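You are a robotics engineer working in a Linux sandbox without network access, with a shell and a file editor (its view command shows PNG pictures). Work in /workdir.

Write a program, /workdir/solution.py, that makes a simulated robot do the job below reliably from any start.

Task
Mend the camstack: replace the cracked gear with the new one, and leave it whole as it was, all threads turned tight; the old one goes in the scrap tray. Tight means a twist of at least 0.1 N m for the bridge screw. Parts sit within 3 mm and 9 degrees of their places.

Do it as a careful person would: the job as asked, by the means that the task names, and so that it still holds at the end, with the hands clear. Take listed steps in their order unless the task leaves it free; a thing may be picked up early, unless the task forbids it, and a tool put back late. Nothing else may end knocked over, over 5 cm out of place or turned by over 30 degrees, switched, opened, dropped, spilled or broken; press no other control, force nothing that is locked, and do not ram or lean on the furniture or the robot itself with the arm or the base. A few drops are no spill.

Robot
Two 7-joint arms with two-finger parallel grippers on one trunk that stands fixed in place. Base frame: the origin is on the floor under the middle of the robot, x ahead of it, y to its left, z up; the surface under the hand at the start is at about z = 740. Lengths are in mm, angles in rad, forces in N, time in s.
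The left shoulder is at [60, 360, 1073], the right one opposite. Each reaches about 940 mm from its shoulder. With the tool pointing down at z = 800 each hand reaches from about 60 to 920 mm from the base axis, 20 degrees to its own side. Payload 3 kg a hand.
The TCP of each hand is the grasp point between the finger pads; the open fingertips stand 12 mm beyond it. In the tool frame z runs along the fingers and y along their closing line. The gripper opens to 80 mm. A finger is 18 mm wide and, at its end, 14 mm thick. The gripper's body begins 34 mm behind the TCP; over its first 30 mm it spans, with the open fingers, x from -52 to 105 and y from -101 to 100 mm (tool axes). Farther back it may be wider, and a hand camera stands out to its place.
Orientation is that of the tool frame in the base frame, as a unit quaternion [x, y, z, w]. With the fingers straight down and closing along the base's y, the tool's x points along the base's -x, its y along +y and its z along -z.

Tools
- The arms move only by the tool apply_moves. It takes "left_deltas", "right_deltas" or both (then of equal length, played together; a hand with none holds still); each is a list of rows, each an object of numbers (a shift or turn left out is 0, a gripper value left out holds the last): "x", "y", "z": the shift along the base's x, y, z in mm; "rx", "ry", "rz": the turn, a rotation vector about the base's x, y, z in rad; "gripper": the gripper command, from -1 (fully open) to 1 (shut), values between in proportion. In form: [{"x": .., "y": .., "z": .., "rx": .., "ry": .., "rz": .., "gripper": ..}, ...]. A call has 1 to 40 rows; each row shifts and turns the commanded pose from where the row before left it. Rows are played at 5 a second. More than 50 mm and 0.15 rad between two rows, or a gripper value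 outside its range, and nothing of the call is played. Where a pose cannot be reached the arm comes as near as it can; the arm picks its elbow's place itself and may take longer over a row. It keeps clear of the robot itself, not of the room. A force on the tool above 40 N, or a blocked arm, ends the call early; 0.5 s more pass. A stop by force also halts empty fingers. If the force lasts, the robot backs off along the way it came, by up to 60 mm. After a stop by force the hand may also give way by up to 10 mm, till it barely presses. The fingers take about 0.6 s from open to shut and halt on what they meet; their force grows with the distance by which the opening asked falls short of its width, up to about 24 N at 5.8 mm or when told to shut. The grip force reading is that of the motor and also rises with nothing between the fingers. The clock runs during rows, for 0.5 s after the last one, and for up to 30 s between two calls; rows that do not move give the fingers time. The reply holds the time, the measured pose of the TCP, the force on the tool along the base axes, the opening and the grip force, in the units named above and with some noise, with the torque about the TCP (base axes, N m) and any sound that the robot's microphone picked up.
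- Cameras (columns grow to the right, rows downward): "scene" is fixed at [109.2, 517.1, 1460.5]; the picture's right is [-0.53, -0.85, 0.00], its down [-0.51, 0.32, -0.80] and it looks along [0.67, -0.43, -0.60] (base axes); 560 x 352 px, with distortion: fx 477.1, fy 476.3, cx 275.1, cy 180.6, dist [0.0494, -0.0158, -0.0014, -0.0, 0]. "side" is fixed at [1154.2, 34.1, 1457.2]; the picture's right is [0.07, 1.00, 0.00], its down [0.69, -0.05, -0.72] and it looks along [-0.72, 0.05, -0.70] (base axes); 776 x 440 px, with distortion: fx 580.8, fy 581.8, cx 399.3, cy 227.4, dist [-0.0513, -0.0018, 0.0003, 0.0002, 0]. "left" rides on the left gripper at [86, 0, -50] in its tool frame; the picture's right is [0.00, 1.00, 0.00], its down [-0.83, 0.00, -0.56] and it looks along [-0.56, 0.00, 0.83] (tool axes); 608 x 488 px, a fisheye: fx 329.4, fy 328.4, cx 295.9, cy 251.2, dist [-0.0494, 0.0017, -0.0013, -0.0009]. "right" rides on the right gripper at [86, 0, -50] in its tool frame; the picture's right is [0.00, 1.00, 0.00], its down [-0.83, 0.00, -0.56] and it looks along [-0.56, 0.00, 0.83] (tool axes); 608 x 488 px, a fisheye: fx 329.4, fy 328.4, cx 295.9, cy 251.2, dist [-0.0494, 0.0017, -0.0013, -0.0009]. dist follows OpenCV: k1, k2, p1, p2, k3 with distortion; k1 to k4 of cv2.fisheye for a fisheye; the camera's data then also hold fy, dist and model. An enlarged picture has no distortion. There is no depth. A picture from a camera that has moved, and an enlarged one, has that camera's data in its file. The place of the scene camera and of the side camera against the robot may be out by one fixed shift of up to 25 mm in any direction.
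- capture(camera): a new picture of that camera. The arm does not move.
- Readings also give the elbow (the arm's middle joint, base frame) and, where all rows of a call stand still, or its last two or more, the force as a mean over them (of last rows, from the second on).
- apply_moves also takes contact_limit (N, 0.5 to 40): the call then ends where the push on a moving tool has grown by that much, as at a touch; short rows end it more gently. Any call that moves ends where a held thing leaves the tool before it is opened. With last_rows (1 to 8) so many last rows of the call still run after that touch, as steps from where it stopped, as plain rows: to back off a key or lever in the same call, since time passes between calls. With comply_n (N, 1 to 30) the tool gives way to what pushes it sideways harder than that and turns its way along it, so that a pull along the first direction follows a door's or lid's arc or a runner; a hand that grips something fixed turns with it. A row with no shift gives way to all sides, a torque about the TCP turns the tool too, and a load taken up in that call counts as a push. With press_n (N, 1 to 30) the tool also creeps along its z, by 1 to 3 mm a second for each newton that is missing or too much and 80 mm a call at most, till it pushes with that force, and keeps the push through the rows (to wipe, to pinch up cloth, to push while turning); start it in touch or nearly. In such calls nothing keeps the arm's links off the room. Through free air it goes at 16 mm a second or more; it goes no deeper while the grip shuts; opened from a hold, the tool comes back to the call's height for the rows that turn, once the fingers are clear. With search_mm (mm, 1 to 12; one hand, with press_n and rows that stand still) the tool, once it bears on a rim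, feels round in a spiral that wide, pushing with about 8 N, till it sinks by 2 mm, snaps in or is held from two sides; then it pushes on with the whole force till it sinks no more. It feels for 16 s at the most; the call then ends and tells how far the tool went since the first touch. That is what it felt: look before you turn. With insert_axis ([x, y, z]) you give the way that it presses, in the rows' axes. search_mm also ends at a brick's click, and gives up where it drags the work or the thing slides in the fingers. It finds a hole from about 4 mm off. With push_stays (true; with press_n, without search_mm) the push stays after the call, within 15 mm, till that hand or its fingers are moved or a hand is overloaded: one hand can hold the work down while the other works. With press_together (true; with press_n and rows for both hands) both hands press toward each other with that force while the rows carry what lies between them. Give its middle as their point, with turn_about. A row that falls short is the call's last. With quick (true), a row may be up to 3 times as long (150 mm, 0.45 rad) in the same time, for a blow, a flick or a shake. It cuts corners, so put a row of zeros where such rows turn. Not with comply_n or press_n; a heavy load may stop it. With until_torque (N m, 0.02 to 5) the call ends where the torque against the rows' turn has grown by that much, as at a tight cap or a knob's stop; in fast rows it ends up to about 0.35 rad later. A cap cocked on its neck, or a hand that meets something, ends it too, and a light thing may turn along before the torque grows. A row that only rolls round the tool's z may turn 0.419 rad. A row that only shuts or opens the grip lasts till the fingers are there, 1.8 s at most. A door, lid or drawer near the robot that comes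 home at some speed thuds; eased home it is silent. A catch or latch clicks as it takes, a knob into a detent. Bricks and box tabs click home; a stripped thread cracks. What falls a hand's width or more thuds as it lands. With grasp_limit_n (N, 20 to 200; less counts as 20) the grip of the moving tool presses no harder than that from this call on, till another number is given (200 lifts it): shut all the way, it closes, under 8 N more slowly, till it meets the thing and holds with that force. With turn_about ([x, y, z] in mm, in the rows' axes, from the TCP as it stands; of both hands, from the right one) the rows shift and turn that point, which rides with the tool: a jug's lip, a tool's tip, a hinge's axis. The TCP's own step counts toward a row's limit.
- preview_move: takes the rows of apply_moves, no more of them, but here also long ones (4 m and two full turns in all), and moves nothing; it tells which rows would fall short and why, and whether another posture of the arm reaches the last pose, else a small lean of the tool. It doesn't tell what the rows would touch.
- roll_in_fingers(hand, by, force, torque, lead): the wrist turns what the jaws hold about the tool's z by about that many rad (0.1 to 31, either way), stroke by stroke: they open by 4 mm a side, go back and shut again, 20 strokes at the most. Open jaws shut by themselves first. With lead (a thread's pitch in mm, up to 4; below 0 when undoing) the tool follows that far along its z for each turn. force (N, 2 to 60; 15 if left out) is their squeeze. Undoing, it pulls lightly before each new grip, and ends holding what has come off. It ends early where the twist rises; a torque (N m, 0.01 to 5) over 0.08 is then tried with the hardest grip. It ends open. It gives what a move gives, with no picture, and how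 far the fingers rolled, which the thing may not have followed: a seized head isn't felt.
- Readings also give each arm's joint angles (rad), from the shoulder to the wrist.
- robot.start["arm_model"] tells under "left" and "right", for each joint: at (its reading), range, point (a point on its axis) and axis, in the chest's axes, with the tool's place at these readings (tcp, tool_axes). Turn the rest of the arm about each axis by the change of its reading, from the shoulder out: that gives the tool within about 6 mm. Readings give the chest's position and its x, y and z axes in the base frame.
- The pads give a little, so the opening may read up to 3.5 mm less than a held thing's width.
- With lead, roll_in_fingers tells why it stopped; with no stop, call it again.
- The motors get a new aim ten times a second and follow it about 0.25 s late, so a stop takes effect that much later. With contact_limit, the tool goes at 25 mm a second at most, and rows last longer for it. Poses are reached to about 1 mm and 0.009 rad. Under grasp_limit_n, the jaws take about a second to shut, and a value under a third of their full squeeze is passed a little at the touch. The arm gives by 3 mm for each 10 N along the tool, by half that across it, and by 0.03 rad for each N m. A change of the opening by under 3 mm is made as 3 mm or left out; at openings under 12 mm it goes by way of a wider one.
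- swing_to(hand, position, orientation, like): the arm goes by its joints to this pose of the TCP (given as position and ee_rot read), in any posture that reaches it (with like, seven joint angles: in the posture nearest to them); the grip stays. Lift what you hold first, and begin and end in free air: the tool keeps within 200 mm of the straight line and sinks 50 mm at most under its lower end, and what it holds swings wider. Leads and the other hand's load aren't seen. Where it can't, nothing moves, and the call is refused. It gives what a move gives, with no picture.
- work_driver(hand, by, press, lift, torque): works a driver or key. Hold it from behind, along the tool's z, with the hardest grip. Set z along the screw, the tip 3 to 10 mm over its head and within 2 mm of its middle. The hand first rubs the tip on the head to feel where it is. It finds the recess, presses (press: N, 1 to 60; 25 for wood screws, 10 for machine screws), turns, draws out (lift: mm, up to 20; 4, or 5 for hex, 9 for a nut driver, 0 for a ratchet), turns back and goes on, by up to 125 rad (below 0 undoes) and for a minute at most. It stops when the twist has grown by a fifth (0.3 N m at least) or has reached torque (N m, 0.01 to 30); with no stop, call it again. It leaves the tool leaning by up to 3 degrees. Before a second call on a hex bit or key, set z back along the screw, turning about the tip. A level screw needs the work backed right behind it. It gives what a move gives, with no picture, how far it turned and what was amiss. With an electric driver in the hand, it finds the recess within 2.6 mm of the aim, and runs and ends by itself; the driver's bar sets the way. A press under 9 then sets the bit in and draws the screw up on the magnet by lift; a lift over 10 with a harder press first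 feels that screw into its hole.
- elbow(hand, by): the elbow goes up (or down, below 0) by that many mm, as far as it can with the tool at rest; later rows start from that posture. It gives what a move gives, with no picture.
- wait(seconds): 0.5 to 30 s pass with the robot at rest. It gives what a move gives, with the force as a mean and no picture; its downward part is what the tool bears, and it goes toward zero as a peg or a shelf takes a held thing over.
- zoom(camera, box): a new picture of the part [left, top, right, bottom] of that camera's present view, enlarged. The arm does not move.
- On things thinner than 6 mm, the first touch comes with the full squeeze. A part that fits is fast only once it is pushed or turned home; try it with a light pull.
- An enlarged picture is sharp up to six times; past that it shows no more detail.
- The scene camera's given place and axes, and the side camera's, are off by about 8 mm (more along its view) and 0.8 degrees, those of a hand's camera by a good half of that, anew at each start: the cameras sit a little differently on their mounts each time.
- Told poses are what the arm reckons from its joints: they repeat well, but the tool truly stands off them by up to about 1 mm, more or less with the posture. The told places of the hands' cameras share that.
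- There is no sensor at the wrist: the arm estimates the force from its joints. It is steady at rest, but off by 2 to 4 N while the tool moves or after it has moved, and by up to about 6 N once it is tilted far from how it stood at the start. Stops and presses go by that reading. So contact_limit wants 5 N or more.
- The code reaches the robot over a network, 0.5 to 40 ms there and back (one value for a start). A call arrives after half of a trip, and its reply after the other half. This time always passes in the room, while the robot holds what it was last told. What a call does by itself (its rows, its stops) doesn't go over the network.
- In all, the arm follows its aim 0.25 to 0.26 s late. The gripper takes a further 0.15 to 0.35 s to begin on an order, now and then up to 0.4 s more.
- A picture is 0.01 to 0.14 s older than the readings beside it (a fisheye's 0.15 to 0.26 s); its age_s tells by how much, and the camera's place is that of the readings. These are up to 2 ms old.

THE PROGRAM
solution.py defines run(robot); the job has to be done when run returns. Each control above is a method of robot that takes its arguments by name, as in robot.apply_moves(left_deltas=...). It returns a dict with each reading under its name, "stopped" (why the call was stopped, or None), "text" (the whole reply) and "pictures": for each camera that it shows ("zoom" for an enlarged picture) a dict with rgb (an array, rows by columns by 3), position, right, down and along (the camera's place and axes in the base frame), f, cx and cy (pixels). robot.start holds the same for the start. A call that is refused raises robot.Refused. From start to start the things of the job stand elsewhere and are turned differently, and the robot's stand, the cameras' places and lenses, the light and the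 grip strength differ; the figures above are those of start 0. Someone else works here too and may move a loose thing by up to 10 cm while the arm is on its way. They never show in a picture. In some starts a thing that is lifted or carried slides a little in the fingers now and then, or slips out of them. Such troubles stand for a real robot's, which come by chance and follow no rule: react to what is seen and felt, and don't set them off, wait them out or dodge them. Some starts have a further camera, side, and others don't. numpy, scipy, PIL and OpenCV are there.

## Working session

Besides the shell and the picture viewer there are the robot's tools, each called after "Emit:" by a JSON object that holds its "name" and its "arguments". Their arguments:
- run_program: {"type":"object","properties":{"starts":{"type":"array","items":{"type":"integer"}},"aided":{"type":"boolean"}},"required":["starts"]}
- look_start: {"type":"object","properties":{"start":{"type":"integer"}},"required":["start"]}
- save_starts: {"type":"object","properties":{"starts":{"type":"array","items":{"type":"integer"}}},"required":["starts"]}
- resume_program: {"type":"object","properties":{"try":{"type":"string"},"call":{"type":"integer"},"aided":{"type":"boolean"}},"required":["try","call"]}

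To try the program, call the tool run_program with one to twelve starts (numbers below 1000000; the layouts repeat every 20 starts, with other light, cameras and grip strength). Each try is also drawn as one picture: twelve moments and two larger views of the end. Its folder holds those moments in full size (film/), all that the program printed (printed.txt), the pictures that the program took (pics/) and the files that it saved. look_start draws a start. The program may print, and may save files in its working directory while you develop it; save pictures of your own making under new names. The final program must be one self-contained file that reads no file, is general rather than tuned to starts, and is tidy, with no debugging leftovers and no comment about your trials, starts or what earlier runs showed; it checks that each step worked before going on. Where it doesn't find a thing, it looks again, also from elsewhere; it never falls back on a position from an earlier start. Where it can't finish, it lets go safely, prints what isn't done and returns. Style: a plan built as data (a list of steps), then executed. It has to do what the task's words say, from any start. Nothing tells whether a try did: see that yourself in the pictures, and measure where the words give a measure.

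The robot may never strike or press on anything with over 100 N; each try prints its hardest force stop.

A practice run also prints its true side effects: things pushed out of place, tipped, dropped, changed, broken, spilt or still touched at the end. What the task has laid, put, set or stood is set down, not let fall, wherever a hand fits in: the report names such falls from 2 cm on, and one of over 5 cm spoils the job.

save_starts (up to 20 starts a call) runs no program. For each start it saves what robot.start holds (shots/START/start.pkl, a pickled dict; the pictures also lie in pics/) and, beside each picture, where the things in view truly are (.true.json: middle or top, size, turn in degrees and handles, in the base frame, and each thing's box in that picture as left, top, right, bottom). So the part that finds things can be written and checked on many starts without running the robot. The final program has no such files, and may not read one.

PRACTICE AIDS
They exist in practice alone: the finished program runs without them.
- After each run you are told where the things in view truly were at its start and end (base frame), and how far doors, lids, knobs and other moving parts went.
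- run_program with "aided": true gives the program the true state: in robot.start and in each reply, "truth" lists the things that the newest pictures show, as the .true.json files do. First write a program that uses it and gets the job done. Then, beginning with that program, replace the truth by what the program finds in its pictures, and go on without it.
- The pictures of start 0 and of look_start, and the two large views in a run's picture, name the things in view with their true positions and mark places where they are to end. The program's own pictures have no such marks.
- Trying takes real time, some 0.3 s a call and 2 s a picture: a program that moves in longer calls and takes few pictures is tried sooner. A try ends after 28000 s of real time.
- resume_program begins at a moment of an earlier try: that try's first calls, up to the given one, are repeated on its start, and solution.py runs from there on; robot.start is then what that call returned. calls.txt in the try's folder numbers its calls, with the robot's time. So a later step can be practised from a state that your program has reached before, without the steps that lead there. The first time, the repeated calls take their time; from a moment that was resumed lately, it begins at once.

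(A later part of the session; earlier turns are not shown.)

```bash
cd /workdir; cat src/a_head.py src/b_shapes.py
```

```text
"""Mend the camstack: swap its cracked gear for the new one and screw it together again.

The left hand does the assembly and turns the screws. The right hand fetches the
screwdriver and moves whatever lies beyond the left hand's reach. Things are found by
matching their edges in the pictures of the hand cameras, which are first calibrated on the
camstack itself. Lengths are in mm, angles in rad, and a pose is a 4 x 4 matrix.
"""
from copy import copy
from dataclasses import dataclass, field, replace
from itertools import product
from math import atan2, ceil, cos, hypot, pi, radians, sin

import cv2
import numpy as np
from scipy.optimize import least_squares
from scipy.spatial.transform import Rotation


class Failed(Exception):
    """A step could not be done."""


# ---------------------------------------------------------------- geometry

UP = np.array([0.0, 0.0, 1.0])
FINGERS_DOWN = np.diag([-1.0, 1.0, -1.0, 1.0])


def pose(position=(0, 0, 0), turn=(0, 0, 0)):
    """The pose with this position and rotation vector."""
    result = np.eye(4)
    result[:3, :3] = Rotation.from_rotvec(turn).as_matrix()
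    result[:3, 3] = position
    return result


def flat_pose(position, yaw=0.0):
    return pose(position, (0, 0, yaw))


def tool_pose(position, yaw, lean=(0, 0)):
    """Fingers down, turned by yaw, then leaning along the level vector lean by its length."""
    return pose(position, (lean[1], -lean[0], 0)) @ flat_pose((0, 0, 0), yaw) @ FINGERS_DOWN


def yaw_and_lean(tool):
    """The inverse of tool_pose."""
    along = tool[:3, 2]
    level = hypot(along[0], along[1])
    lean = along[:2] * atan2(level, -along[2]) / max(level, 1e-9)
    return yaw_of(pose(turn=(-lean[1], lean[0], 0)) @ tool @ FINGERS_DOWN), lean


def yaw_of(frame):
    return atan2(frame[1, 0], frame[0, 0])


def inverse(frame):
    return np.linalg.inv(frame)


def carry(frame, points):
    """Points given in a frame, in the axes that the frame is given in."""
    return np.asarray(points, float) @ frame[:3, :3].T + frame[:3, 3]


def shifted(frame, by):
    return pose(by) @ frame


def at_height(frame, z):
    return shifted(frame, UP * (z - frame[2, 3]))


def turn_between(first, second):
    return Rotation.from_matrix(second[:3, :3] @ first[:3, :3].T).as_rotvec()


def heading(angle):
    return np.array([cos(angle), sin(angle)])


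def wrap(angle, period=2 * pi):
    return (angle + period / 2) % period - period / 2


def norm(vectors):
    return np.linalg.norm(vectors, axis=-1)


def unit(vectors):
    return vectors / np.maximum(norm(vectors), 1e-9)[..., None]


# ---------------------------------------------------------------- what the things look like

# Colours as logarithms against the mat's: (red - green, blue - green), and a range of brightness.
COLOURS = {
    "mat": ((-0.01, 0.0), (-0.6, 0.3)),
    "white": ((-0.02, 0.09), (-0.25, 0.6)),
    "steel": ((-0.06, 0.12), (-0.9, 0.3)),
    "black": ((0.0, 0.07), (-2.5, -0.75)),
    "teal": ((-0.22, 0.19), (-1.4, -0.4)),
    "red": ((0.6, 0.09), (-1.6, 0.0)),
    "orange": ((0.28, -0.25), (-1.2, 0.2)),
    "yellow": ((0.1, -0.55), (-1.0, 0.2)),
    "green": ((-0.35, -0.15), (-1.4, 0.0)),
    "blue": ((-0.22, 0.58), (-1.4, 0.0)),
    "wood": ((0.33, -0.1), (-1.4, -0.4)),
}
ALWAYS, NEAR_SIDE, FAR_SIDE = 0, 1, -1


@dataclass(eq=False)
class Shape:
    """A thing in its own frame.

    Each row of edges holds a point, the edge's direction, and the side from which it is seen (or
    zeros). Each row of profile holds x, radius and direction of a body that is round about the x
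    axis. patches are points of known colour and solids are boxes (low corner, high corner).
    """
    name: str
    edges: np.ndarray
    patches: dict
    solids: list
    grain: float                # the smallest detail that can be trusted
    period: float = 2 * pi      # it looks the same when turned by this
    yaw_step: float = 0.17      # its colours tell its yaw to about this
    profile: np.ndarray = None
    lying: np.ndarray = field(default_factory=pose)   # its pose on the table
    mounted: "Shape" = None     # what shows of it on the shaft

    @property
    def corners(self):
        return np.array([(x, y, z) for low, high in self.solids
                         for x in (low[0], high[0]) for y in (low[1], high[1]) for z in (low[2], high[2])], float)

    def seen_from(self, eye):
        """The points and directions of the edges that show to an eye in the thing's frame."""
        edges = self.edges if self.profile is None else np.vstack([self.edges, contour(self.profile, eye)])
        points, along, facing = np.split(edges, 3, axis=1)
        rays = eye - points
        seen = (facing * rays).sum(axis=1) >= 0
        for low, high in self.solids:
            ends = np.array([np.add(low, 1.0) - points, np.subtract(high, 1.0) - points]) / (rays + 1e-9)
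            enters, leaves = ends.min(axis=0).max(axis=1), ends.max(axis=0).min(axis=1)
            seen &= (enters > leaves) | (enters < 0)
        return points[seen], along[seen]


def contour(profile, eye):
    """Edge rows for the outline that a round body shows to an eye."""
    x, radius, dx, dr = np.split(profile, 4, axis=1)
    axis, toward = np.array([1.0, 0, 0]), unit(eye * (0, 1, 1))
    cosine = (radius + dr / dx * (eye[0] - x)) / (eye @ toward)
    sine = np.sqrt(np.maximum(1 - cosine ** 2, 0))
    rows = []
    for side in (1, -1):
        outward = cosine * toward + side * sine * np.cross(axis, toward)
        points = x * axis + radius * outward
        along = unit(np.cross(dx * outward - dr * axis, eye - points))
        rows.append(np.c_[points, along, 0 * points][sine[:, 0] > 0])
    return np.vstack(rows)


def spread(corners, spacing):
    """Evenly spaced points along an open polyline, with its direction at each."""
    corners = np.array(corners, float)
    sides = np.diff(corners, axis=0)
    run = np.r_[0, np.cumsum(norm(sides))]
    count = max(1, round(run[-1] / spacing))
    stations = (np.arange(count) + 0.5) * run[-1] / count
    side = np.searchsorted(run, stations) - 1
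    return corners[side] + unit(sides[side]) * (stations - run[side])[:, None], unit(sides[side])


def line(corners, spacing, seen=ALWAYS):
    """Edge rows of a polyline that runs anticlockwise round the thing."""
    points, along = spread(corners, spacing)
    return np.c_[points, along, seen * np.cross(along, UP)]


def turned(corners, spacing):
    """Profile rows of a polyline of (x, radius)."""
    points = spread(corners, spacing)[0]
    return np.c_[points, unit(np.gradient(points, axis=0))]


def band(x, radius, spacing):
    """Edge rows of a border between two colours that runs round the x axis."""
    rows = line(ring(radius, x), spacing, NEAR_SIDE)
    return np.roll(rows.reshape(-1, 3, 3), 1, axis=2).reshape(-1, 9)


def rectangle(x, y, z):
    """A closed polyline round the ranges x and y; a single number stands for plus and minus."""
    (x0, x1), (y0, y1) = [v if isinstance(v, tuple) else (-v, v) for v in (x, y)]
    return [(x0, y0, z), (x1, y0, z), (x1, y1, z), (x0, y1, z), (x0, y0, z)]


def ring(radius, z, count=48):
    """A closed polyline; radius is a number or a function of the angle."""
    angles = np.linspace(0, 2 * pi, count + 1)
    radii = radius(angles) if callable(radius) else radius
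    return np.c_[radii * np.cos(angles), radii * np.sin(angles), np.full(count + 1, z)]


def box(x, y, z):
    return tuple(zip(*[v if isinstance(v, tuple) else (-v, v) for v in (x, y, z)]))


def lobes(count, top, foot, inner, outer, phase=0.0):
    """The radius of a toothed disc; top and foot are a tooth's half widths in degrees."""
    return lambda angles: np.interp(np.degrees(abs(wrap(angles - radians(phase), 2 * pi / count))),
                                    (top, foot), (outer, inner))


def disc(name, colour, radius, height, straight=True):
    """A cam or gear with its chamfered square hole. Only straight flanks show a clear lower rim."""
    rim = line(ring(radius, height, 720), 0.9)
    edges = [rim, line(rectangle(6.25, 6.25, height), 0.6), line(rectangle(5.3, 5.3, height - 1), 0.6, FAR_SIDE)]
    if straight:
        edges.append(line(ring(radius, HUB_HEIGHT, 720), 0.9, NEAR_SIDE))
    patches = {colour: np.vstack([ring(19, height, 10)[1:], ring(10.5, height, 4)[1:]]), "mat": ring(42, 0, 12)[1:]}
    shape = Shape(name, np.vstack(edges), patches, [box(26, 26, (0, height))], 0.3, pi / 2, pi / 2)
    return replace(shape, mounted=replace(shape, edges=rim))


CAM_HEIGHT, GEAR_HEIGHT, HUB_HEIGHT = 11.0, 14.0, 3.0
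CAMS = [disc("blue cam", "blue", lambda a: 23.2 + 1.8 * np.cos(8 * a), CAM_HEIGHT),
        disc("green cam", "green", lobes(4, 6.5, 17.5, 21.4, 25), CAM_HEIGHT),
        disc("yellow cam", "yellow", lambda a: 21.4 + 3.6 * abs(np.cos(2 * a)), CAM_HEIGHT),
        disc("red cam", "red", lobes(12, 4.9, 10.1, 21.4, 25), CAM_HEIGHT)]
NEW_GEAR, OLD_GEAR = [disc(name, colour, lobes(32, 1.4, 4.2, 23.2, 26, 4.2), GEAR_HEIGHT, straight=False)
                      for name, colour in (("new gear", "white"), ("cracked gear", "orange"))]

# In the camstack's frame x points away from its label, y along the bridge, z up from the table.
GEAR_SEAT, BRIDGE_SEAT, BRIDGE_HEIGHT, SCREW_Y, HEAD_HEIGHT = 24.0, 83.0, 8.0, 52.0, 4.0
BRIDGE_TOP = BRIDGE_SEAT + BRIDGE_HEIGHT
SHOULDER = 82.0   # here the square shaft ends in a round pin


def bridge_edges(z):
    return np.vstack([line(rectangle(11, 64, z + BRIDGE_HEIGHT), 2), line(rectangle(11, 64, z), 3, NEAR_SIDE),
                      line(ring(4, z + BRIDGE_HEIGHT), 1)])


CAMSTACK = Shape("camstack",
                 np.vstack([line(rectangle(50, 85, 6.6), 4, FAR_SIDE), line(rectangle(50, 85, 1.5), 4, NEAR_SIDE),
                            line(rectangle((-47.7, -36.3), 45.1, 8.4), 2), bridge_edges(BRIDGE_SEAT)]),
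                 {"teal": [(x, y, 6) for x in (-38, 0, 38) for y in (-77, 77)] + [(-38, y, 6) for y in (-58, 58)],
                  "mat": [(-58, y, 0) for y in (-70, -25, 25, 70)] + [(x, y, 0) for x in (-32, 32) for y in (-96, 96)],
                  "blue": [(x, 0, 82) for x in (-17, 17)]},
                 [box(50, 85, (0, 7)), box(13, 106, (0, 6)), box(33, 70, (0, GEAR_SEAT)),
                  box(25, 25, (0, BRIDGE_SEAT)), box(11, 64, (0, BRIDGE_TOP))], 0.5)
BRIDGE = Shape("bridge", bridge_edges(0),
               {"steel": [(x, y, 8) for x in (-6, 6) for y in (-59, -36, -15, 15, 36, 59)],
                "mat": [(x, y, 0) for x in (-23, 23) for y in (-50, 0, 50)] + [(0, -76, 0), (0, 76, 0)]},
               [box(11, 64, (0, BRIDGE_HEIGHT))], 0.4, pi)

# The screwdriver points along its x axis, and lies on its handle with the tip down.
DRIVER_END = 102.0
HANDLE = [(-102, 2), (-101, 7.5), (-98, 12), (-93, 15), (-86, 16), (-48, 16), (-38, 15.3), (-23, 12.5), (-16, 12),
          (-7, 12.8), (-2, 11.8), (0.6, 9), (1.5, 4)]
BIT = [(88, 2.8), (97.5, 2.8), (100, 2), (102, 0.3)]
DRIVER = Shape("screwdriver", np.vstack([band(-23.3, 12.5, 2), band(88, 2.8, 1.5)]),
               {"black": [(x, y, 8) for x in (-75, -55, -35) for y in (-5, 5)],
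                "red": [(x, y, 6) for x in (-96, -15, -5) for y in (-5, 5)],
                "mat": [(x, y, -15) for x in (-75, -10, 30) for y in (-32, 32)]},
               [box((-102, 1.5), 17, 16), box((1.5, 102), 3, 3)], 1.0, yaw_step=0.12,
               profile=np.vstack([turned(HANDLE, 1.8), turned([(10, 2.8), (88, 2.8)], 8), turned(BIT, 1.5)]),
               lying=pose((0, 0, 13.5), (0, 0.07, 0)))
DRIVER_TIP = Shape("tip of the screwdriver", band(88, 2.8, 0.4), {}, [box((60, 102), 3, 3)], 0.25,
                   profile=np.vstack([turned([(60, 2.8), (88, 2.8)], 2), turned(BIT, 0.6)]))

TRAY_FLOOR, TRAY_RIM = 4.0, 28.0
TRAY = Shape("scrap tray", np.vstack([line(rectangle(55, 50, TRAY_RIM - 1), 4, FAR_SIDE),
                                      line(rectangle(52, 47, TRAY_RIM - 1), 4, NEAR_SIDE)]),
             {"red": spread(rectangle(47, 42, TRAY_RIM), 22)[0], "mat": spread(rectangle(72, 67, 10), 35)[0]},
             [box(55, 50, (0, 2))] + [box(55, y, (0, TRAY_RIM)) for y in ((-50, -47), (47, 50))]
             + [box(x, 50, (0, TRAY_RIM)) for x in ((-55, -52), (52, 55))], 1.2, pi, pi)
BLOCK = Shape("screw block", line(rectangle(40, 20, 11), 4),
              {"wood": spread(rectangle(33, 13, 11), 20)[0], "mat": spread(rectangle(53, 33, 5), 30)[0]},
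              [box(40, 20, (0, 11))], 1.0, pi)

# The leaflet stands on its lower edge and leans back along its x axis.
LEAFLET = Shape("leaflet", line([(100, 210, 198), (0, 210, 0), (0, -210, 0), (100, -210, 198)], 8),
                {"white": [(6, y, 12) for y in range(-195, 196, 39)]
                          + [(z / 2, y, z) for y in (-202, 202) for z in (30, 60, 90)],
                 "mat": [(-9, y, 0) for y in range(-195, 196, 39)] + [(x, y, 0) for x in (5, 30) for y in (-222, 222)]},
                [box((z / 2 - 5, 193), 212, (z, z + 22)) for z in range(0, 264, 22)], 2.0, yaw_step=0.07)
```

```bash
cd /workdir; cat src/c_view.py src/d_hand.py
```

```text
# ---------------------------------------------------------------- pictures

class View:
    """A hand camera's picture. error is the camera's true pose in its told frame."""

    def __init__(self, picture, error=np.eye(4)):
        self.picture = picture
        self.rgb = picture.get("rgb")
        self.told = np.eye(4)
        axes = np.column_stack([picture[name] for name in ("right", "down", "along")])
        self.told[:3, :3] = Rotation.from_matrix(axes).as_matrix()
        self.told[:3, 3] = picture["position"]
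        self.camera = self.told @ error

    def moved(self, change):
        """The same picture, with the camera moved by change in its own frame."""
        other = copy(self)
        other.camera = self.camera @ change
        return other

    @property
    def eye(self):
        return self.camera[:3, 3]

    def project(self, points):
        """The pixels (column, row) of points in the base frame."""
        local = (np.asarray(points, float) - self.eye) @ self.camera[:3, :3]
        lens = self.picture
        if lens.get("model") == "fisheye":
            radius = np.maximum(norm(local[..., :2]), 1e-9)
            angle = np.minimum(np.arctan2(radius, local[..., 2]), 1.4)
            scale = angle * np.polyval([*lens["dist"][::-1], 1], angle ** 2) / radius
        else:
            scale = 1 / np.maximum(local[..., 2], 1e-3)
        focal = np.array([lens["f"], lens.get("fy", lens["f"])])
        return local[..., :2] * scale[..., None] * focal + [lens["cx"], lens["cy"]]


def logarithm(rgb):
    return np.log(rgb.astype(np.float32) + 8)


def blurred(image, sigma):
    return cv2.GaussianBlur(image, (0, 0), sigma)


def sample(image, pixels, outside=0.0):
    """The image's values at an array of pixels with two leading axes."""
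    return cv2.remap(image, pixels.astype(np.float32), None, cv2.INTER_LINEAR, borderValue=(outside,) * 4)


def grid(xs, ys, z):
    return np.stack(np.broadcast_arrays(np.asarray(xs)[:, None], np.asarray(ys)[None, :], z), axis=-1)


def likeness(view, mat, colour):
    """For each pixel, from 0 to 1, how well it has the named colour; mat is the mat's own."""
    tint, (darkest, brightest) = COLOURS[colour]
    image = blurred(logarithm(view.rgb), 1.0) - mat
    chroma, light = image[..., ::2] - image[..., 1:2], image.mean(axis=2)
    tint = np.array(tint, np.float32)
    strength = np.clip(chroma @ tint / (tint @ tint), 0.8, 1.8)
    miss = norm(chroma - strength[..., None] * tint) / (0.045 + 0.15 * norm(tint))
    return np.exp(-miss ** 2 - ((light - np.clip(light, darkest, brightest)) / 0.15) ** 2).astype(np.float32)


def colour_score(view, maps, shape, yaw, places):
    """How well the shape's patches agree with the picture at each place of a grid."""
    score = 1.0
    for colour, points in shape.patches.items():
        points = carry(flat_pose((0, 0, 0), yaw) @ shape.lying, points)
        score = score * np.mean([sample(maps[colour], view.project(places + point)) for point in points], axis=0)
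    return score ** (1 / len(shape.patches))


def candidates(view, mat, shape, places, yaws, count=3):
    """The poses on a grid of places at which the colours fit best, with their scores."""
    maps = {colour: likeness(view, mat, colour) for colour in shape.patches}
    scores = np.array([blurred(colour_score(view, maps, shape, yaw, places), 0.7) for yaw in yaws])
    found = []
    for _ in range(count):
        turn, i, j = np.unravel_index(scores.argmax(), scores.shape)
        found.append((float(scores[turn, i, j]), flat_pose(places[i, j], yaws[turn]) @ shape.lying))
        scores[:, norm(places - places[i, j]) < 40] = 0
    return found


def edge_field(view, sigma):
    """Each pixel's edge direction as a doubled angle, of length near 1 on a clear edge."""
    image = blurred(logarithm(view.rgb), sigma)
    slope = (cv2.Sobel(image, -1, 1, 0) + 1j * cv2.Sobel(image, -1, 0, 1)) * sigma / 8
    edges = (slope ** 2).sum(axis=2) / ((abs(slope) ** 2).sum(axis=2) + 0.025 ** 2)
    return np.dstack([edges.real, edges.imag]).astype(np.float32)


def outline(view, shape, place):
    """The shape's visible edge points in its own frame, their pixels, and the edges' normals there."""
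    points, along = shape.seen_from(carry(inverse(place), view.eye))
    pixels = view.project(carry(place, points))
    normals = unit(view.project(carry(place, points + 0.1 * along)) - pixels) @ [[0, 1], [-1, 0]]
    return points, pixels, normals


def pixels_per_mm(view, place):
    return view.picture["f"] / norm(place[:3, 3] - view.eye)


def edge_score(edges, pixels, normals):
    doubled = np.c_[normals[:, 0] ** 2 - normals[:, 1] ** 2, 2 * normals[:, 0] * normals[:, 1]]
    return np.einsum("ijk,jk->i", sample(edges, pixels), doubled) / len(normals)


def support(view, shape, place):
    """From 0 to 1, how much of the shape's outline the picture shows at this pose."""
    _, pixels, normals = outline(view, shape, place)
    edges = edge_field(view, max(1.2, 0.7 * shape.grain * pixels_per_mm(view, place)))
    return float(edge_score(edges, pixels[None], normals)[0])


def search(view, shape, guess, reach, swing, axes=np.eye(3)[:2]):
    """The pose within reach (along two axes) and swing (about z) of guess whose edges fit best."""
    cell = max(2 * shape.grain, reach / 25)
    edges = edge_field(view, max(1.2, 0.6 * cell * pixels_per_mm(view, guess)))
    steps = np.arange(-ceil(reach / cell), ceil(reach / cell) + 1) * cell
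    shifts = grid(steps, steps, 0)[..., :2].reshape(-1, 2) @ axes
    count = ceil(swing * abs(shape.corners[:, :2]).max() / cell / 1.3)
    best = (-1.0, guess)
    for yaw in np.linspace(-swing, swing, 2 * count + 1):
        place = guess @ flat_pose((0, 0, 0), yaw)
        points, _, normals = outline(view, shape, place)
        scores = edge_score(edges, view.project(carry(place, points) + shifts[:, None]), normals)
        if scores.max() > best[0]:
            best = (scores.max(), shifted(place, shifts[scores.argmax()]))
    return best[1]


def nearest_edges(view, shape, place, reach):
    """For each edge point of the shape, the clearest edge within reach along its normal."""
    points, pixels, normals = outline(view, shape, place)
    scale = pixels_per_mm(view, place)
    image = blurred(logarithm(view.rgb), max(1.0, 0.15 * reach * scale))
    offsets = np.linspace(-1, 1, 41) * max(reach * scale, 3.0)
    across = pixels[:, None] + offsets[:, None] * normals[:, None]
    slope = norm(sample(image, across + normals[:, None], np.nan) - sample(image, across - normals[:, None], np.nan))
    slope = np.nan_to_num(slope)
    inner = slope[:, 1:-1]
    peaks = (inner > slope[:, :-2]) & (inner >= slope[:, 2:])
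    worth = peaks * np.sqrt(inner) * np.exp(-(offsets[1:-1] / offsets[-1]) ** 2)
    index, rows = worth.argmax(axis=1) + 1, np.arange(len(points))
    before, peak, after = (slope[rows, index + k] for k in (-1, 0, 1))
    fine = np.clip((after - before) / (4 * peak - 2 * before - 2 * after + 1e-9), -0.5, 0.5)
    targets = pixels + (offsets[index] + fine * (offsets[1] - offsets[0]))[:, None] * normals
    weights = (worth.max(axis=1) > 0) * peak / (peak + 0.06) / scale
    return points, targets, normals * weights[:, None]


TOOL_AXES = np.array([[0, 1, 0], [-0.83, 0, -0.56], [-0.56, 0, 0.83]])   # as a hand camera has them
FLAT = (20, 20, 0, 0, 0, 0.3)
FIXED = (0, 0, 0, 0, 0, 0)


def refine(views, shape, guess, freedom=FLAT, camera_freedom=FIXED, camera_shift=(0, 0, 0), reach=4.0):
    """Fit a pose, and with camera_freedom the camera's place on its mount, to the pictures' edges.

    The freedoms say how far each shift and turn may be off: the thing's in its own frame, the
    camera's shifts in its own and its turns in the tool's. reach is how far the edges may be off
    at first, in grains.
    """
    limits = np.array([*freedom, *camera_freedom], float)
    free = limits > 0

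    def unpack(values):
        steps = np.zeros(12)
        steps[free] = values * limits[free]
        return guess @ pose(steps[:3], steps[3:6]), pose(steps[6:9], TOOL_AXES @ steps[9:])

    def misses(values):
        place, change = unpack(values)
        parts = [((view.moved(change).project(carry(place, points)) - targets) * normals).sum(axis=1)
                 for view, (points, targets, normals) in zip(views, matches)]
        scaled = np.concatenate(parts) / (0.3 * width)
        return np.r_[np.sign(scaled) * np.sqrt(np.log1p(scaled ** 2)), values]

    values = np.r_[FIXED, camera_shift, 0, 0, 0][free] / limits[free]
    for width in np.geomspace(reach, 1.5, 3 + round(reach / 3)) * shape.grain:
        place, change = unpack(values)
        matches = [nearest_edges(view.moved(change), shape, place, width) for view in views]
        values = least_squares(misses, values, method="lm", max_nfev=150).x
    return unpack(values)


def calibration(views, guess, freedom):
    """The camstack's pose, and the error of the camera that took these pictures of it."""
    places = [refine([view], CAMSTACK, search(view, CAMSTACK, guess, 25, 0.1), (20, 20, 20, 0, 0, 0.3), reach=16)[0]
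              for view in views]
    matrix = np.vstack([np.c_[np.eye(3)[:, :2], -view.camera[:3, :3]] for view in views])
    shifts = np.linalg.lstsq(matrix, np.concatenate([(place - guess)[:3, 3] for place in places]), rcond=None)[0]
    guess = flat_pose(guess[:3, 3] + (*shifts[:2], 0), yaw_of(sum(places)))
    return refine(views, CAMSTACK, guess, freedom, (2, 2, 3, 0.002, 0.002, 0), shifts[2:], reach=18)
# ---------------------------------------------------------------- the hands

FINGERTIP = 12.3     # beyond the TCP
PALM = 34.0          # behind the TCP
WRIST_BACK = 207.0   # the wrist's centre lies this far behind the TCP ...
WRIST_SIDE = 88.0    # ... and this far beside the tool's axis
ARM_LENGTH = 716.0   # from the shoulder to the wrist's centre, just short of full stretch
YAW_RANGE = radians(155)

HAND_BODY = np.vstack([spread(outline, 12)[0] for outline in (
    rectangle(30, 100, -PALM), rectangle(15, 80, -PALM), rectangle(32, 102, -65), rectangle(32, 102, -95),
    rectangle((-52, 0), 20, -45), rectangle((0, 100), 18, -PALM - 3), rectangle((0, 107), 20, -65),
    ring(58, -130), ring(58, -170), ring(58, -210), ring(58, -260))])


def fingers(opening):
    """Points on the edges of both fingers, in the tool frame."""
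    side = spread([(0, FINGERTIP), (14, FINGERTIP), (15, -6), (26, -20), (27, -PALM)], 5)[0]
    return np.array([(x, sign * (opening / 2 + y), z) for x in (-9, 9) for sign in (-1, 1)
                     for y, z in [(0, FINGERTIP), (14, FINGERTIP), *side]])


class Hand:
    """One arm with its gripper and camera, and what it holds."""

    def __init__(self, robot, name, readings):
        self.robot, self.name, self.readings = robot, name, readings
        self.side = 1 if name == "left" else -1
        self.shoulder = np.add(readings["chest position"], (60, 360 * self.side, 0))
        self.lens = robot.start["pictures"][name]
        self.mount = inverse(self.tool) @ View(self.lens).told
        self.camera_error = np.eye(4)
        self.load = None     # the shape in the fingers,
        self.grip = None     # how it was taken,
        self.held = None     # and its pose in the tool frame

    @property
    def tool(self):
        turn = Rotation.from_quat(self.readings[self.name + "_ee_rot"]).as_rotvec()
        return pose(self.readings[self.name + "_position"], turn)

    @property
    def width(self):
        return self.readings[self.name + "_grip_width"]

    @property
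    def hull(self):
        """Points all over the hand and its load, in the tool frame."""
        load = [carry(self.held, self.load.corners)] if self.load else []
        return np.vstack([HAND_BODY, fingers(self.width), *load])

    def bearing(self, position):
        """The direction from the shoulder to a place."""
        return atan2(position[1] - self.shoulder[1], position[0] - self.shoulder[0])

    def easy_yaw(self, position):
        """The yaw at which the wrist is in the middle of its range."""
        return self.bearing(position) - self.side * pi / 4

    def wrist_angle(self, tool):
        return wrap(yaw_and_lean(tool)[0] - self.easy_yaw(tool[:3, 3]))

    def spare_reach(self, tool):
        wrist = carry(inverse(tool), self.shoulder) + UP * WRIST_BACK
        return ARM_LENGTH - hypot(norm(wrist[:2]) - WRIST_SIDE, wrist[2])

    def reaches(self, tool):
        return self.spare_reach(tool) >= 0 and abs(self.wrist_angle(tool)) <= YAW_RANGE

    def aimed(self, point, probe=(0, 0, 0), turn=0.0):
        """The pose that brings a point of the tool, probe, to point, as upright as the reach allows."""
        for lean in np.arange(0, 0.5, 0.005):
            tool = tool_pose((0, 0, 0), self.easy_yaw(point) + turn, lean * heading(self.bearing(point)))
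            tool = shifted(tool, point - carry(tool, probe))
            if self.spare_reach(tool) >= 0:
                break
        return tool

    def path(self, start, goal, step=45.0):
        """Poses along the straight line; the wrist turns the way that keeps it in its range."""
        ends = [np.r_[tool[:3, 3], self.easy_yaw(tool[:3, 3]) + self.wrist_angle(tool), yaw_and_lean(tool)[1]]
                for tool in (start, goal)]
        change = ends[1] - ends[0]
        count = max(1, ceil(norm(change[:3]) / step), ceil((abs(change[3]) + norm(change[4:])) / 0.14))
        return [tool_pose(p[:3], p[3], p[4:]) for p in np.linspace(*ends, count + 1)]

    def call(self, control, **arguments):
        reply = getattr(self.robot, control)(**arguments)
        self.readings.update(reply)
        return reply

    def play(self, rows, **options):
        return self.call("apply_moves", **{self.name + "_deltas": rows}, **options)

    def move(self, goal, step=45.0, opening=None, touch=None):
        """Go to goal. With touch (N), stop at a contact. Tells whether the hand got there."""
        path = self.path(self.tool, goal, step)
        rows = [dict(zip(("x", "y", "z", "rx", "ry", "rz"), map(float, (*(b - a)[:3, 3], *turn_between(a, b)))))
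                for a, b in zip(path, path[1:])] + ([] if touch else [{}])
        if opening is not None:
            rows[0]["gripper"] = 1 - opening / 40
        for first in range(0, len(rows), 40):
            if self.play(rows[first:first + 40], **({"contact_limit": touch} if touch else {}))["stopped"]:
                return False
        return norm((self.tool - goal)[:3, 3]) < 6 and norm(turn_between(goal, self.tool)) < 0.05

    def open_to(self, opening):
        self.play([{"gripper": 1 - opening / 40}, {}])

    def capture(self):
        return View(self.call("capture", camera=self.name)["pictures"][self.name], self.camera_error)

    def zoom(self, points, margin):
        """An enlarged picture of the points and of margin (mm) around them."""
        axes = dict(zip(("right", "down", "along", "position"), (self.tool @ self.mount)[:3].T))
        whole = View({**self.lens, **axes}, self.camera_error)
        pixels = whole.project(points)
        low, high = pixels.min(axis=0), pixels.max(axis=0)
        half = (high - low).max() / 2 + margin * self.lens["f"] / norm(points - whole.eye).min()
        if half > 200:
            return self.capture()
        half = max(half, 30)
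        centre = np.clip((low + high) / 2, half, np.array(self.lens["rgb"].shape[1::-1]) - half)
        box = [int(v) for v in (*(centre - half), *(centre + half))]
        return View(self.call("zoom", camera=self.name, box=box)["pictures"]["zoom"], self.camera_error)


# ---------------------------------------------------------------- ways to take the things

@dataclass(eq=False)
class Grip:
    """The tool's pose in a thing's frame, what the fingers read on it, and how wide they open for it."""
    tool: np.ndarray
    width: float
    opening: float


def side_grips(height, yaws, pitches, width, opening):
    """Grips on a flat thing. A pitch raises the camera's side, and the fingertips stay off the table."""
    return [Grip(flat_pose((0, 0, 1.8 + FINGERTIP * cos(pitch) + 9 * sin(pitch) if pitch else height), yaw)
                 @ pose(turn=(0, pitch, 0)) @ FINGERS_DOWN, width, opening)
            for pitch in np.radians(pitches) for yaw in np.radians(yaws)]


def driver_grips(xs, yaws, rolls, width, opening):
    """Grips across the lying screwdriver, drawn back till the fingertips stay off the table."""
    grips = []
    for roll, x, yaw in product(np.radians(rolls), xs, np.radians(yaws)):
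        tool = pose((x, 0, 0), (roll, 0, 0)) @ flat_pose((0, 0, 0), yaw) @ FINGERS_DOWN
        lowest = carry(DRIVER.lying @ tool, fingers(opening))[:, 2].min()
        grips.append(Grip(tool @ pose((0, 0, min(0, lowest - 1.2) / cos(roll))), width, opening))
    return grips


def grip_from_behind(height, width):
    """Takes a part that lies too deep on the shaft for the palm: leaning, between the two posts."""
    return Grip(tool_pose((-7, 0, height), pi, (radians(40), 0)), width, width + 4.2)


GEAR_WIDTH, CAM_WIDTH, BRIDGE_WIDTH = 50.8, 48.7, 21.7
ALL_ROUND = range(0, 360, 15)
SHAFT_GRIPS = driver_grips([20], [0], [0], 5, 24) + driver_grips([20], [0], [6, -6, 12, -12, 17, -17], 5, 18)
FITTING_GRIPS = {NEW_GEAR: side_grips(19.5, ALL_ROUND, [0], GEAR_WIDTH, 64),
                 BRIDGE: side_grips(14.2, [-90], [0], BRIDGE_WIDTH, 38),
                 **{cam: side_grips(14.2, [-90], [0], CAM_WIDTH, 62) for cam in CAMS}}
ANY_GRIPS = {DRIVER: SHAFT_GRIPS + driver_grips([-55, -72], [0, 180], [0, 8, -8, 16, -16, 21, -21, 25, -25], 33, 44),
             BRIDGE: side_grips(14.2, [-90, 90], [0, 15, 30], BRIDGE_WIDTH, 38),
             **{gear: side_grips(19.5, ALL_ROUND, range(0, 41, 5), GEAR_WIDTH, 64) for gear in (NEW_GEAR, OLD_GEAR)},
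             **{cam: side_grips(14.2, range(0, 360, 90), [0, 15, 30], CAM_WIDTH, 62) for cam in CAMS}}
```

```bash
cd /workdir; cat src/e_worker.py
```

```text
# ---------------------------------------------------------------- finding and moving things

WORK_AREA = (np.arange(420, 1010, 5), np.arange(-500, 540, 5))
LOOKOUTS = [("left", (590, 230, 1090), 0), ("right", (620, -230, 1090), 0), ("left", (680, 20, 1070), -90),
            ("right", (680, -120, 1070), 90), ("left", (520, 200, 1050), -160)]
HOVER = 90.0       # the hand looks at a thing from this far before it takes it
CARRY = 115.0      # on the way, everything stays this high over the table
SEEN = 0.6         # this much of an outline has to show,
IN_HAND = 0.45     # or this much where fingers or the shaft hide some of it;
CERTAIN = 0.72     # with this much no other guess is tried
SLIDES = [pose((0, 0, out), (0, tilt, 0)) for out in (0, 3, 6) for tilt in (0, 0.08, -0.08, 0.2, -0.2)]


class Worker:
    """Finds things on the table, takes them and puts them down."""

    def __init__(self, robot):
        readings = dict(robot.start)
        self.left, self.right = self.hands = [Hand(robot, name, readings) for name in ("left", "right")]
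        self.table = 740.0
        self.places = {}      # where the things lie that no hand holds
        self.strayed = set()  # those that may no longer be there

    # ----- room

    def clearance(self, points, ignoring=()):
        """The distance from the points to the nearest thing."""
        gaps = [99.0]
        for shape, place in self.places.items():
            if shape not in ignoring:
                local = carry(inverse(place), points)
                gaps += [norm(local - np.clip(local, low, high)).min() for low, high in shape.solids]
        return min(gaps)

    def merit(self, hand, tool, opening, ignoring):
        """How good a pose is for taking or leaving a thing; None if the hand cannot go there."""
        if not hand.reaches(tool):
            return None
        hull = np.vstack([HAND_BODY, fingers(opening)])
        swept = np.vstack([carry(tool, hull - UP * back) for back in (0, 20, 40, 65, HOVER)])
        room = min(self.clearance(swept, ignoring), carry(tool, HAND_BODY)[:, 2].min() - self.table)
        if room < 2.5:
            return None
        return min(room, 12) - 25 * norm(yaw_and_lean(tool)[1]) - abs(hand.wrist_angle(tool))

    def best_target(self, hand, held, opening, targets, ignoring):
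        """Of poses for a held thing, the one at which the hand has most room, or None."""
        rated = [(self.merit(hand, target @ inverse(held), opening, ignoring), target) for target in targets]
        return max((pair for pair in rated if pair[0] is not None), key=lambda pair: pair[0], default=(0, None))[1]

    def best_grip(self, shape, hands, grips, targets=None):
        """The best hand and grip for a lying thing that also serve at one of the targets, or None."""
        rated = [(self.merit(hand, self.places[shape] @ grip.tool, grip.opening, [shape]), hand, grip)
                 for hand in hands for grip in grips]
        rated = [(merit - 20 * bool(hand.load), hand, grip) for merit, hand, grip in rated if merit is not None]
        for _, hand, grip in sorted(rated, key=lambda choice: -choice[0]):
            if not targets or self.best_target(hand, inverse(grip.tool), grip.width + 6, targets, [shape]) is not None:
                return hand, grip
        return None

    # ----- moving about

    def go(self, hand, goal, **how):
        arrived = hand.move(goal, **how)
        self.check_load(hand)
        if not arrived:
            raise Failed(f"the {hand.name} hand did not get to its aim ({hand.readings['stopped'] or 'out of reach'})")

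    def check_load(self, hand):
        if hand.load and hand.width < 0.6 * hand.grip.width:
            shape, hand.load = hand.load, None
            self.places[shape] = hand.tool @ hand.held
            self.strayed.add(shape)
            raise Failed(f"the {shape.name} has left the fingers")

    def travel(self, hand, goal, opening=None, alone=True):
        """Go up, across and down to goal, after the other hand has made way."""
        if alone:
            self.park(self.right if hand is self.left else self.left)
        hull, start = hand.hull, hand.tool
        height = self.table + CARRY - min((hull @ tool[2, :3]).min() for tool in hand.path(start, goal))
        first, last = [at_height(tool, max(tool[2, 3], height)) for tool in (start, goal)]
        for detour in (0, 70, 140):
            route = [first, shifted(first, (-detour, 0, 0)), shifted(last, (-detour, 0, 0)), last]
            poses = [tool for a, b in zip(route, route[1:]) for tool in hand.path(a, b)[1:-1]]
            if not poses or self.clearance(np.vstack([carry(tool, hull) for tool in poses])) > 8:
                break
        route = [start, *route, goal]
        for before, tool in zip(route, route[1:]):
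            if not np.allclose(before, tool):
                self.go(hand, tool, opening=opening)

    def park(self, hand):
        position = np.array([480, 400 * hand.side, 1060])
        if norm(hand.tool[:3, 3] - position) > 30:
            self.travel(hand, tool_pose(position, hand.easy_yaw(position)), alone=False)

    # ----- looking

    def on_table(self, shape, place):
        return flat_pose((*place[:2, 3], self.table), yaw_of(place)) @ shape.lying

    def inspect(self, hand, shape, guesses, reach, swing, axes=np.eye(3)[:2], freedom=FLAT, least=SEEN):
        """The thing's pose near one of the guesses, from an enlarged picture, or None if it is not there."""
        view = hand.zoom(np.vstack([carry(guess, shape.corners) for guess in guesses]), reach)
        found = None
        for guess in guesses:
            place = refine([view], shape, search(view, shape, guess, reach, swing, axes), freedom)[0]
            score = support(view, shape, place)
            if score > least:
                found, least = place, score + 0.02
            if score > CERTAIN:
                break
        return found

    def spot(self, hand, view, shape):
        """Search a whole picture for a thing that lies on the table; tells whether it was found."""
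        spots = grid(*WORK_AREA, self.table)
        mat = np.nanmedian(sample(logarithm(view.rgb), view.project(spots[10:80, 40:160]), np.nan), axis=(0, 1))
        last_yaw = yaw_of(self.places[shape]) if shape in self.places else 0.0
        sweep = 0.5 if shape in (LEAFLET, CAMSTACK) else shape.period / 2
        count = int(sweep / shape.yaw_step)
        for score, guess in candidates(view, mat, shape, spots, last_yaw + np.arange(-count, count + 1) * shape.yaw_step):
            if score > 0.4:
                place = self.inspect(hand, shape, [guess], 12 + 8 * shape.grain, min(shape.yaw_step, shape.period / 2))
                if place is not None:
                    self.places[shape] = self.on_table(shape, place)
                    self.strayed.discard(shape)
                    return True
        return False

    def survey(self, shapes):
        """Look for things from one lookout after another; returns those that were not found."""
        for name, position, yaw in LOOKOUTS:
            if shapes:
                hand = getattr(self, name)
                self.travel(hand, tool_pose(position, radians(yaw)), None if hand.load else 80)
                view = hand.capture()
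                shapes = [shape for shape in shapes if not self.spot(hand, view, shape)]
        return shapes

    def find(self, *shapes):
        missing = self.survey(shapes)
        if missing:
            raise Failed(f"the {missing[0].name} is nowhere to be seen")

    def look_again(self, hand, shape):
        """Measure a thing from close by, and give up the present aim if it has been moved."""
        before = self.places[shape]
        if self.is_loose(shape):
            place = self.inspect(hand, shape, [before], 6 + 6 * shape.grain, 0.2)
        else:
            place = self.inspect(hand, shape.mounted or shape, [before], 2, 0.05, least=IN_HAND)
        if place is None:
            self.strayed.add(shape)
            raise Failed(f"the {shape.name} is not where it was")
        self.places[shape] = at_height(place, before[2, 3])

    def look_in_hand(self, hand):
        """Measure how the load sits in the fingers, which always hold it midway between them."""
        tool = hand.tool
        freedom = (3, 3, 3, 0, 0.05, 0.05) if hand.load is DRIVER else (5, 5, 5, 0.1, 0.1, 0.2)
        guesses = [tool @ slide @ hand.held for slide in SLIDES]
        place = self.inspect(hand, hand.load, guesses, 6, 0.12, tool[:3, :2].T, freedom, IN_HAND)
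        if place is not None:
            held = inverse(tool) @ place
            hand.held = shifted(held, (0, -carry(held, hand.grip.tool[:3, 3])[1], 0))

    # ----- taking and putting

    def pick(self, hand, shape, grip):
        if hand.load:
            self.set_aside(hand)
        back = pose((0, 0, -HOVER))
        self.travel(hand, self.places[shape] @ grip.tool @ back, grip.opening + 7)
        self.look_again(hand, shape)
        tool = self.places[shape] @ grip.tool
        self.go(hand, tool @ pose((0, 0, -45)), opening=grip.opening)
        hand.move(tool, touch=8 if self.is_loose(shape) else 16)
        if norm((hand.tool - tool)[:3, 3]) < 3:
            hand.open_to(0)
        if abs(hand.width - grip.width) > 3:
            hand.open_to(grip.opening)
            self.go(hand, hand.tool @ back)
            raise Failed(f"the fingers did not get hold of the {shape.name}")
        hand.load, hand.grip = shape, grip
        hand.held = inverse(hand.tool) @ self.places.pop(shape)

    def let_go(self, hand):
        """Open the fingers a little and draw them back."""
        self.places[hand.load] = hand.tool @ hand.held
        hand.load = None
        hand.open_to(hand.width + 7)
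        self.go(hand, hand.tool @ pose((0, 0, -HOVER)), step=25)

    def put(self, hand, target):
        """Set the load down at target, or on whatever bears it a little above that."""
        shape = hand.load
        self.travel(hand, shifted(target @ inverse(hand.held), UP * 40))
        self.look_in_hand(hand)
        tool = target @ inverse(hand.held)
        hand.move(shifted(tool, UP * -6), step=4, touch=6)
        self.check_load(hand)
        if hand.tool[2, 3] > tool[2, 3] + 8:
            self.go(hand, shifted(tool, UP * 60))
            self.strayed.update(thing for thing, place in self.places.items() if self.is_loose(thing))
            raise Failed(f"something is in the way of the {shape.name}")
        self.let_go(hand)
        self.places[shape] = target
        self.look_again(hand, shape)

    def is_loose(self, shape):
        return shape is not CAMSTACK and self.places[shape][2, 3] < self.table + 20

    def set_aside(self, hand, near=None):
        """Put the load on the free spot of the table that is nearest to near."""
        shape = hand.load
        if near is None:
            near = (640, -300) if shape is DRIVER else self.places[CAMSTACK][:2, 3] + (-160, 130 * hand.side)
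        yaw = yaw_of(hand.tool @ hand.held) if hand.tool[2, 2] < -0.6 and shape is not DRIVER else pi / 2
        spots = grid(*WORK_AREA, self.table)[8::4, ::4].reshape(-1, 3)
        for spot in spots[np.argsort(norm(spots[:, :2] - near))]:
            target = flat_pose(spot, yaw) @ shape.lying
            footprint = carry(target, np.vstack([shape.corners, shape.edges[:, :3]]))
            if self.clearance(footprint) > 36 and \
                    self.best_target(hand, hand.held, hand.grip.opening, [target], ()) is not None:
                return self.put(hand, target)
        raise Failed(f"there is no room for the {shape.name}")

    def empty_hands(self):
        for hand in self.hands:
            if hand.load:
                self.set_aside(hand)

    def clear_hands(self):
        for hand in self.hands:
            self.park(hand)

    def holder(self, shape):
        return next((hand for hand in self.hands if hand.load is shape), None)

    def bring_within_reach(self, shape, hands, grips, targets=None):
        """A hand and grip for the thing; if none serves, it is first moved to where both hands reach."""
        self.find(*self.strayed)
        if not self.best_grip(shape, hands, grips, targets):
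            choice = self.best_grip(shape, self.hands, ANY_GRIPS[shape])
            if not choice:
                raise Failed(f"no hand can get at the {shape.name}")
            self.pick(choice[0], shape, choice[1])
            self.set_aside(choice[0], None if shape is DRIVER else (540, 20))
        choice = self.best_grip(shape, hands, grips, targets)
        if not choice:
            raise Failed(f"the {shape.name} cannot be taken as it has to be")
        return choice

    def fetch(self, shape, hand, grips):
        """See to it that the hand holds the thing with one of these grips."""
        holder = self.holder(shape)
        if holder is hand and hand.grip in grips:
            return
        if holder:
            self.set_aside(holder)
        self.pick(hand, shape, self.bring_within_reach(shape, [hand], grips)[1])

    def deliver(self, shape, targets):
        """Put the thing down at the first of these groups of poses that a hand can serve."""
        everywhere = [target for group in targets for target in group]
        hand = self.holder(shape)
        if hand and self.best_target(hand, hand.held, hand.width + 7, everywhere, ()) is None:
            self.set_aside(hand)
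        if not self.holder(shape):
            hand, grip = self.bring_within_reach(shape, self.hands, ANY_GRIPS[shape], everywhere)
            self.pick(hand, shape, grip)
        for group in targets:
            target = self.best_target(hand, hand.held, hand.width + 7, group, ())
            if target is not None:
                return self.put(hand, target)
        raise Failed(f"the {shape.name} cannot be put in its place")
```

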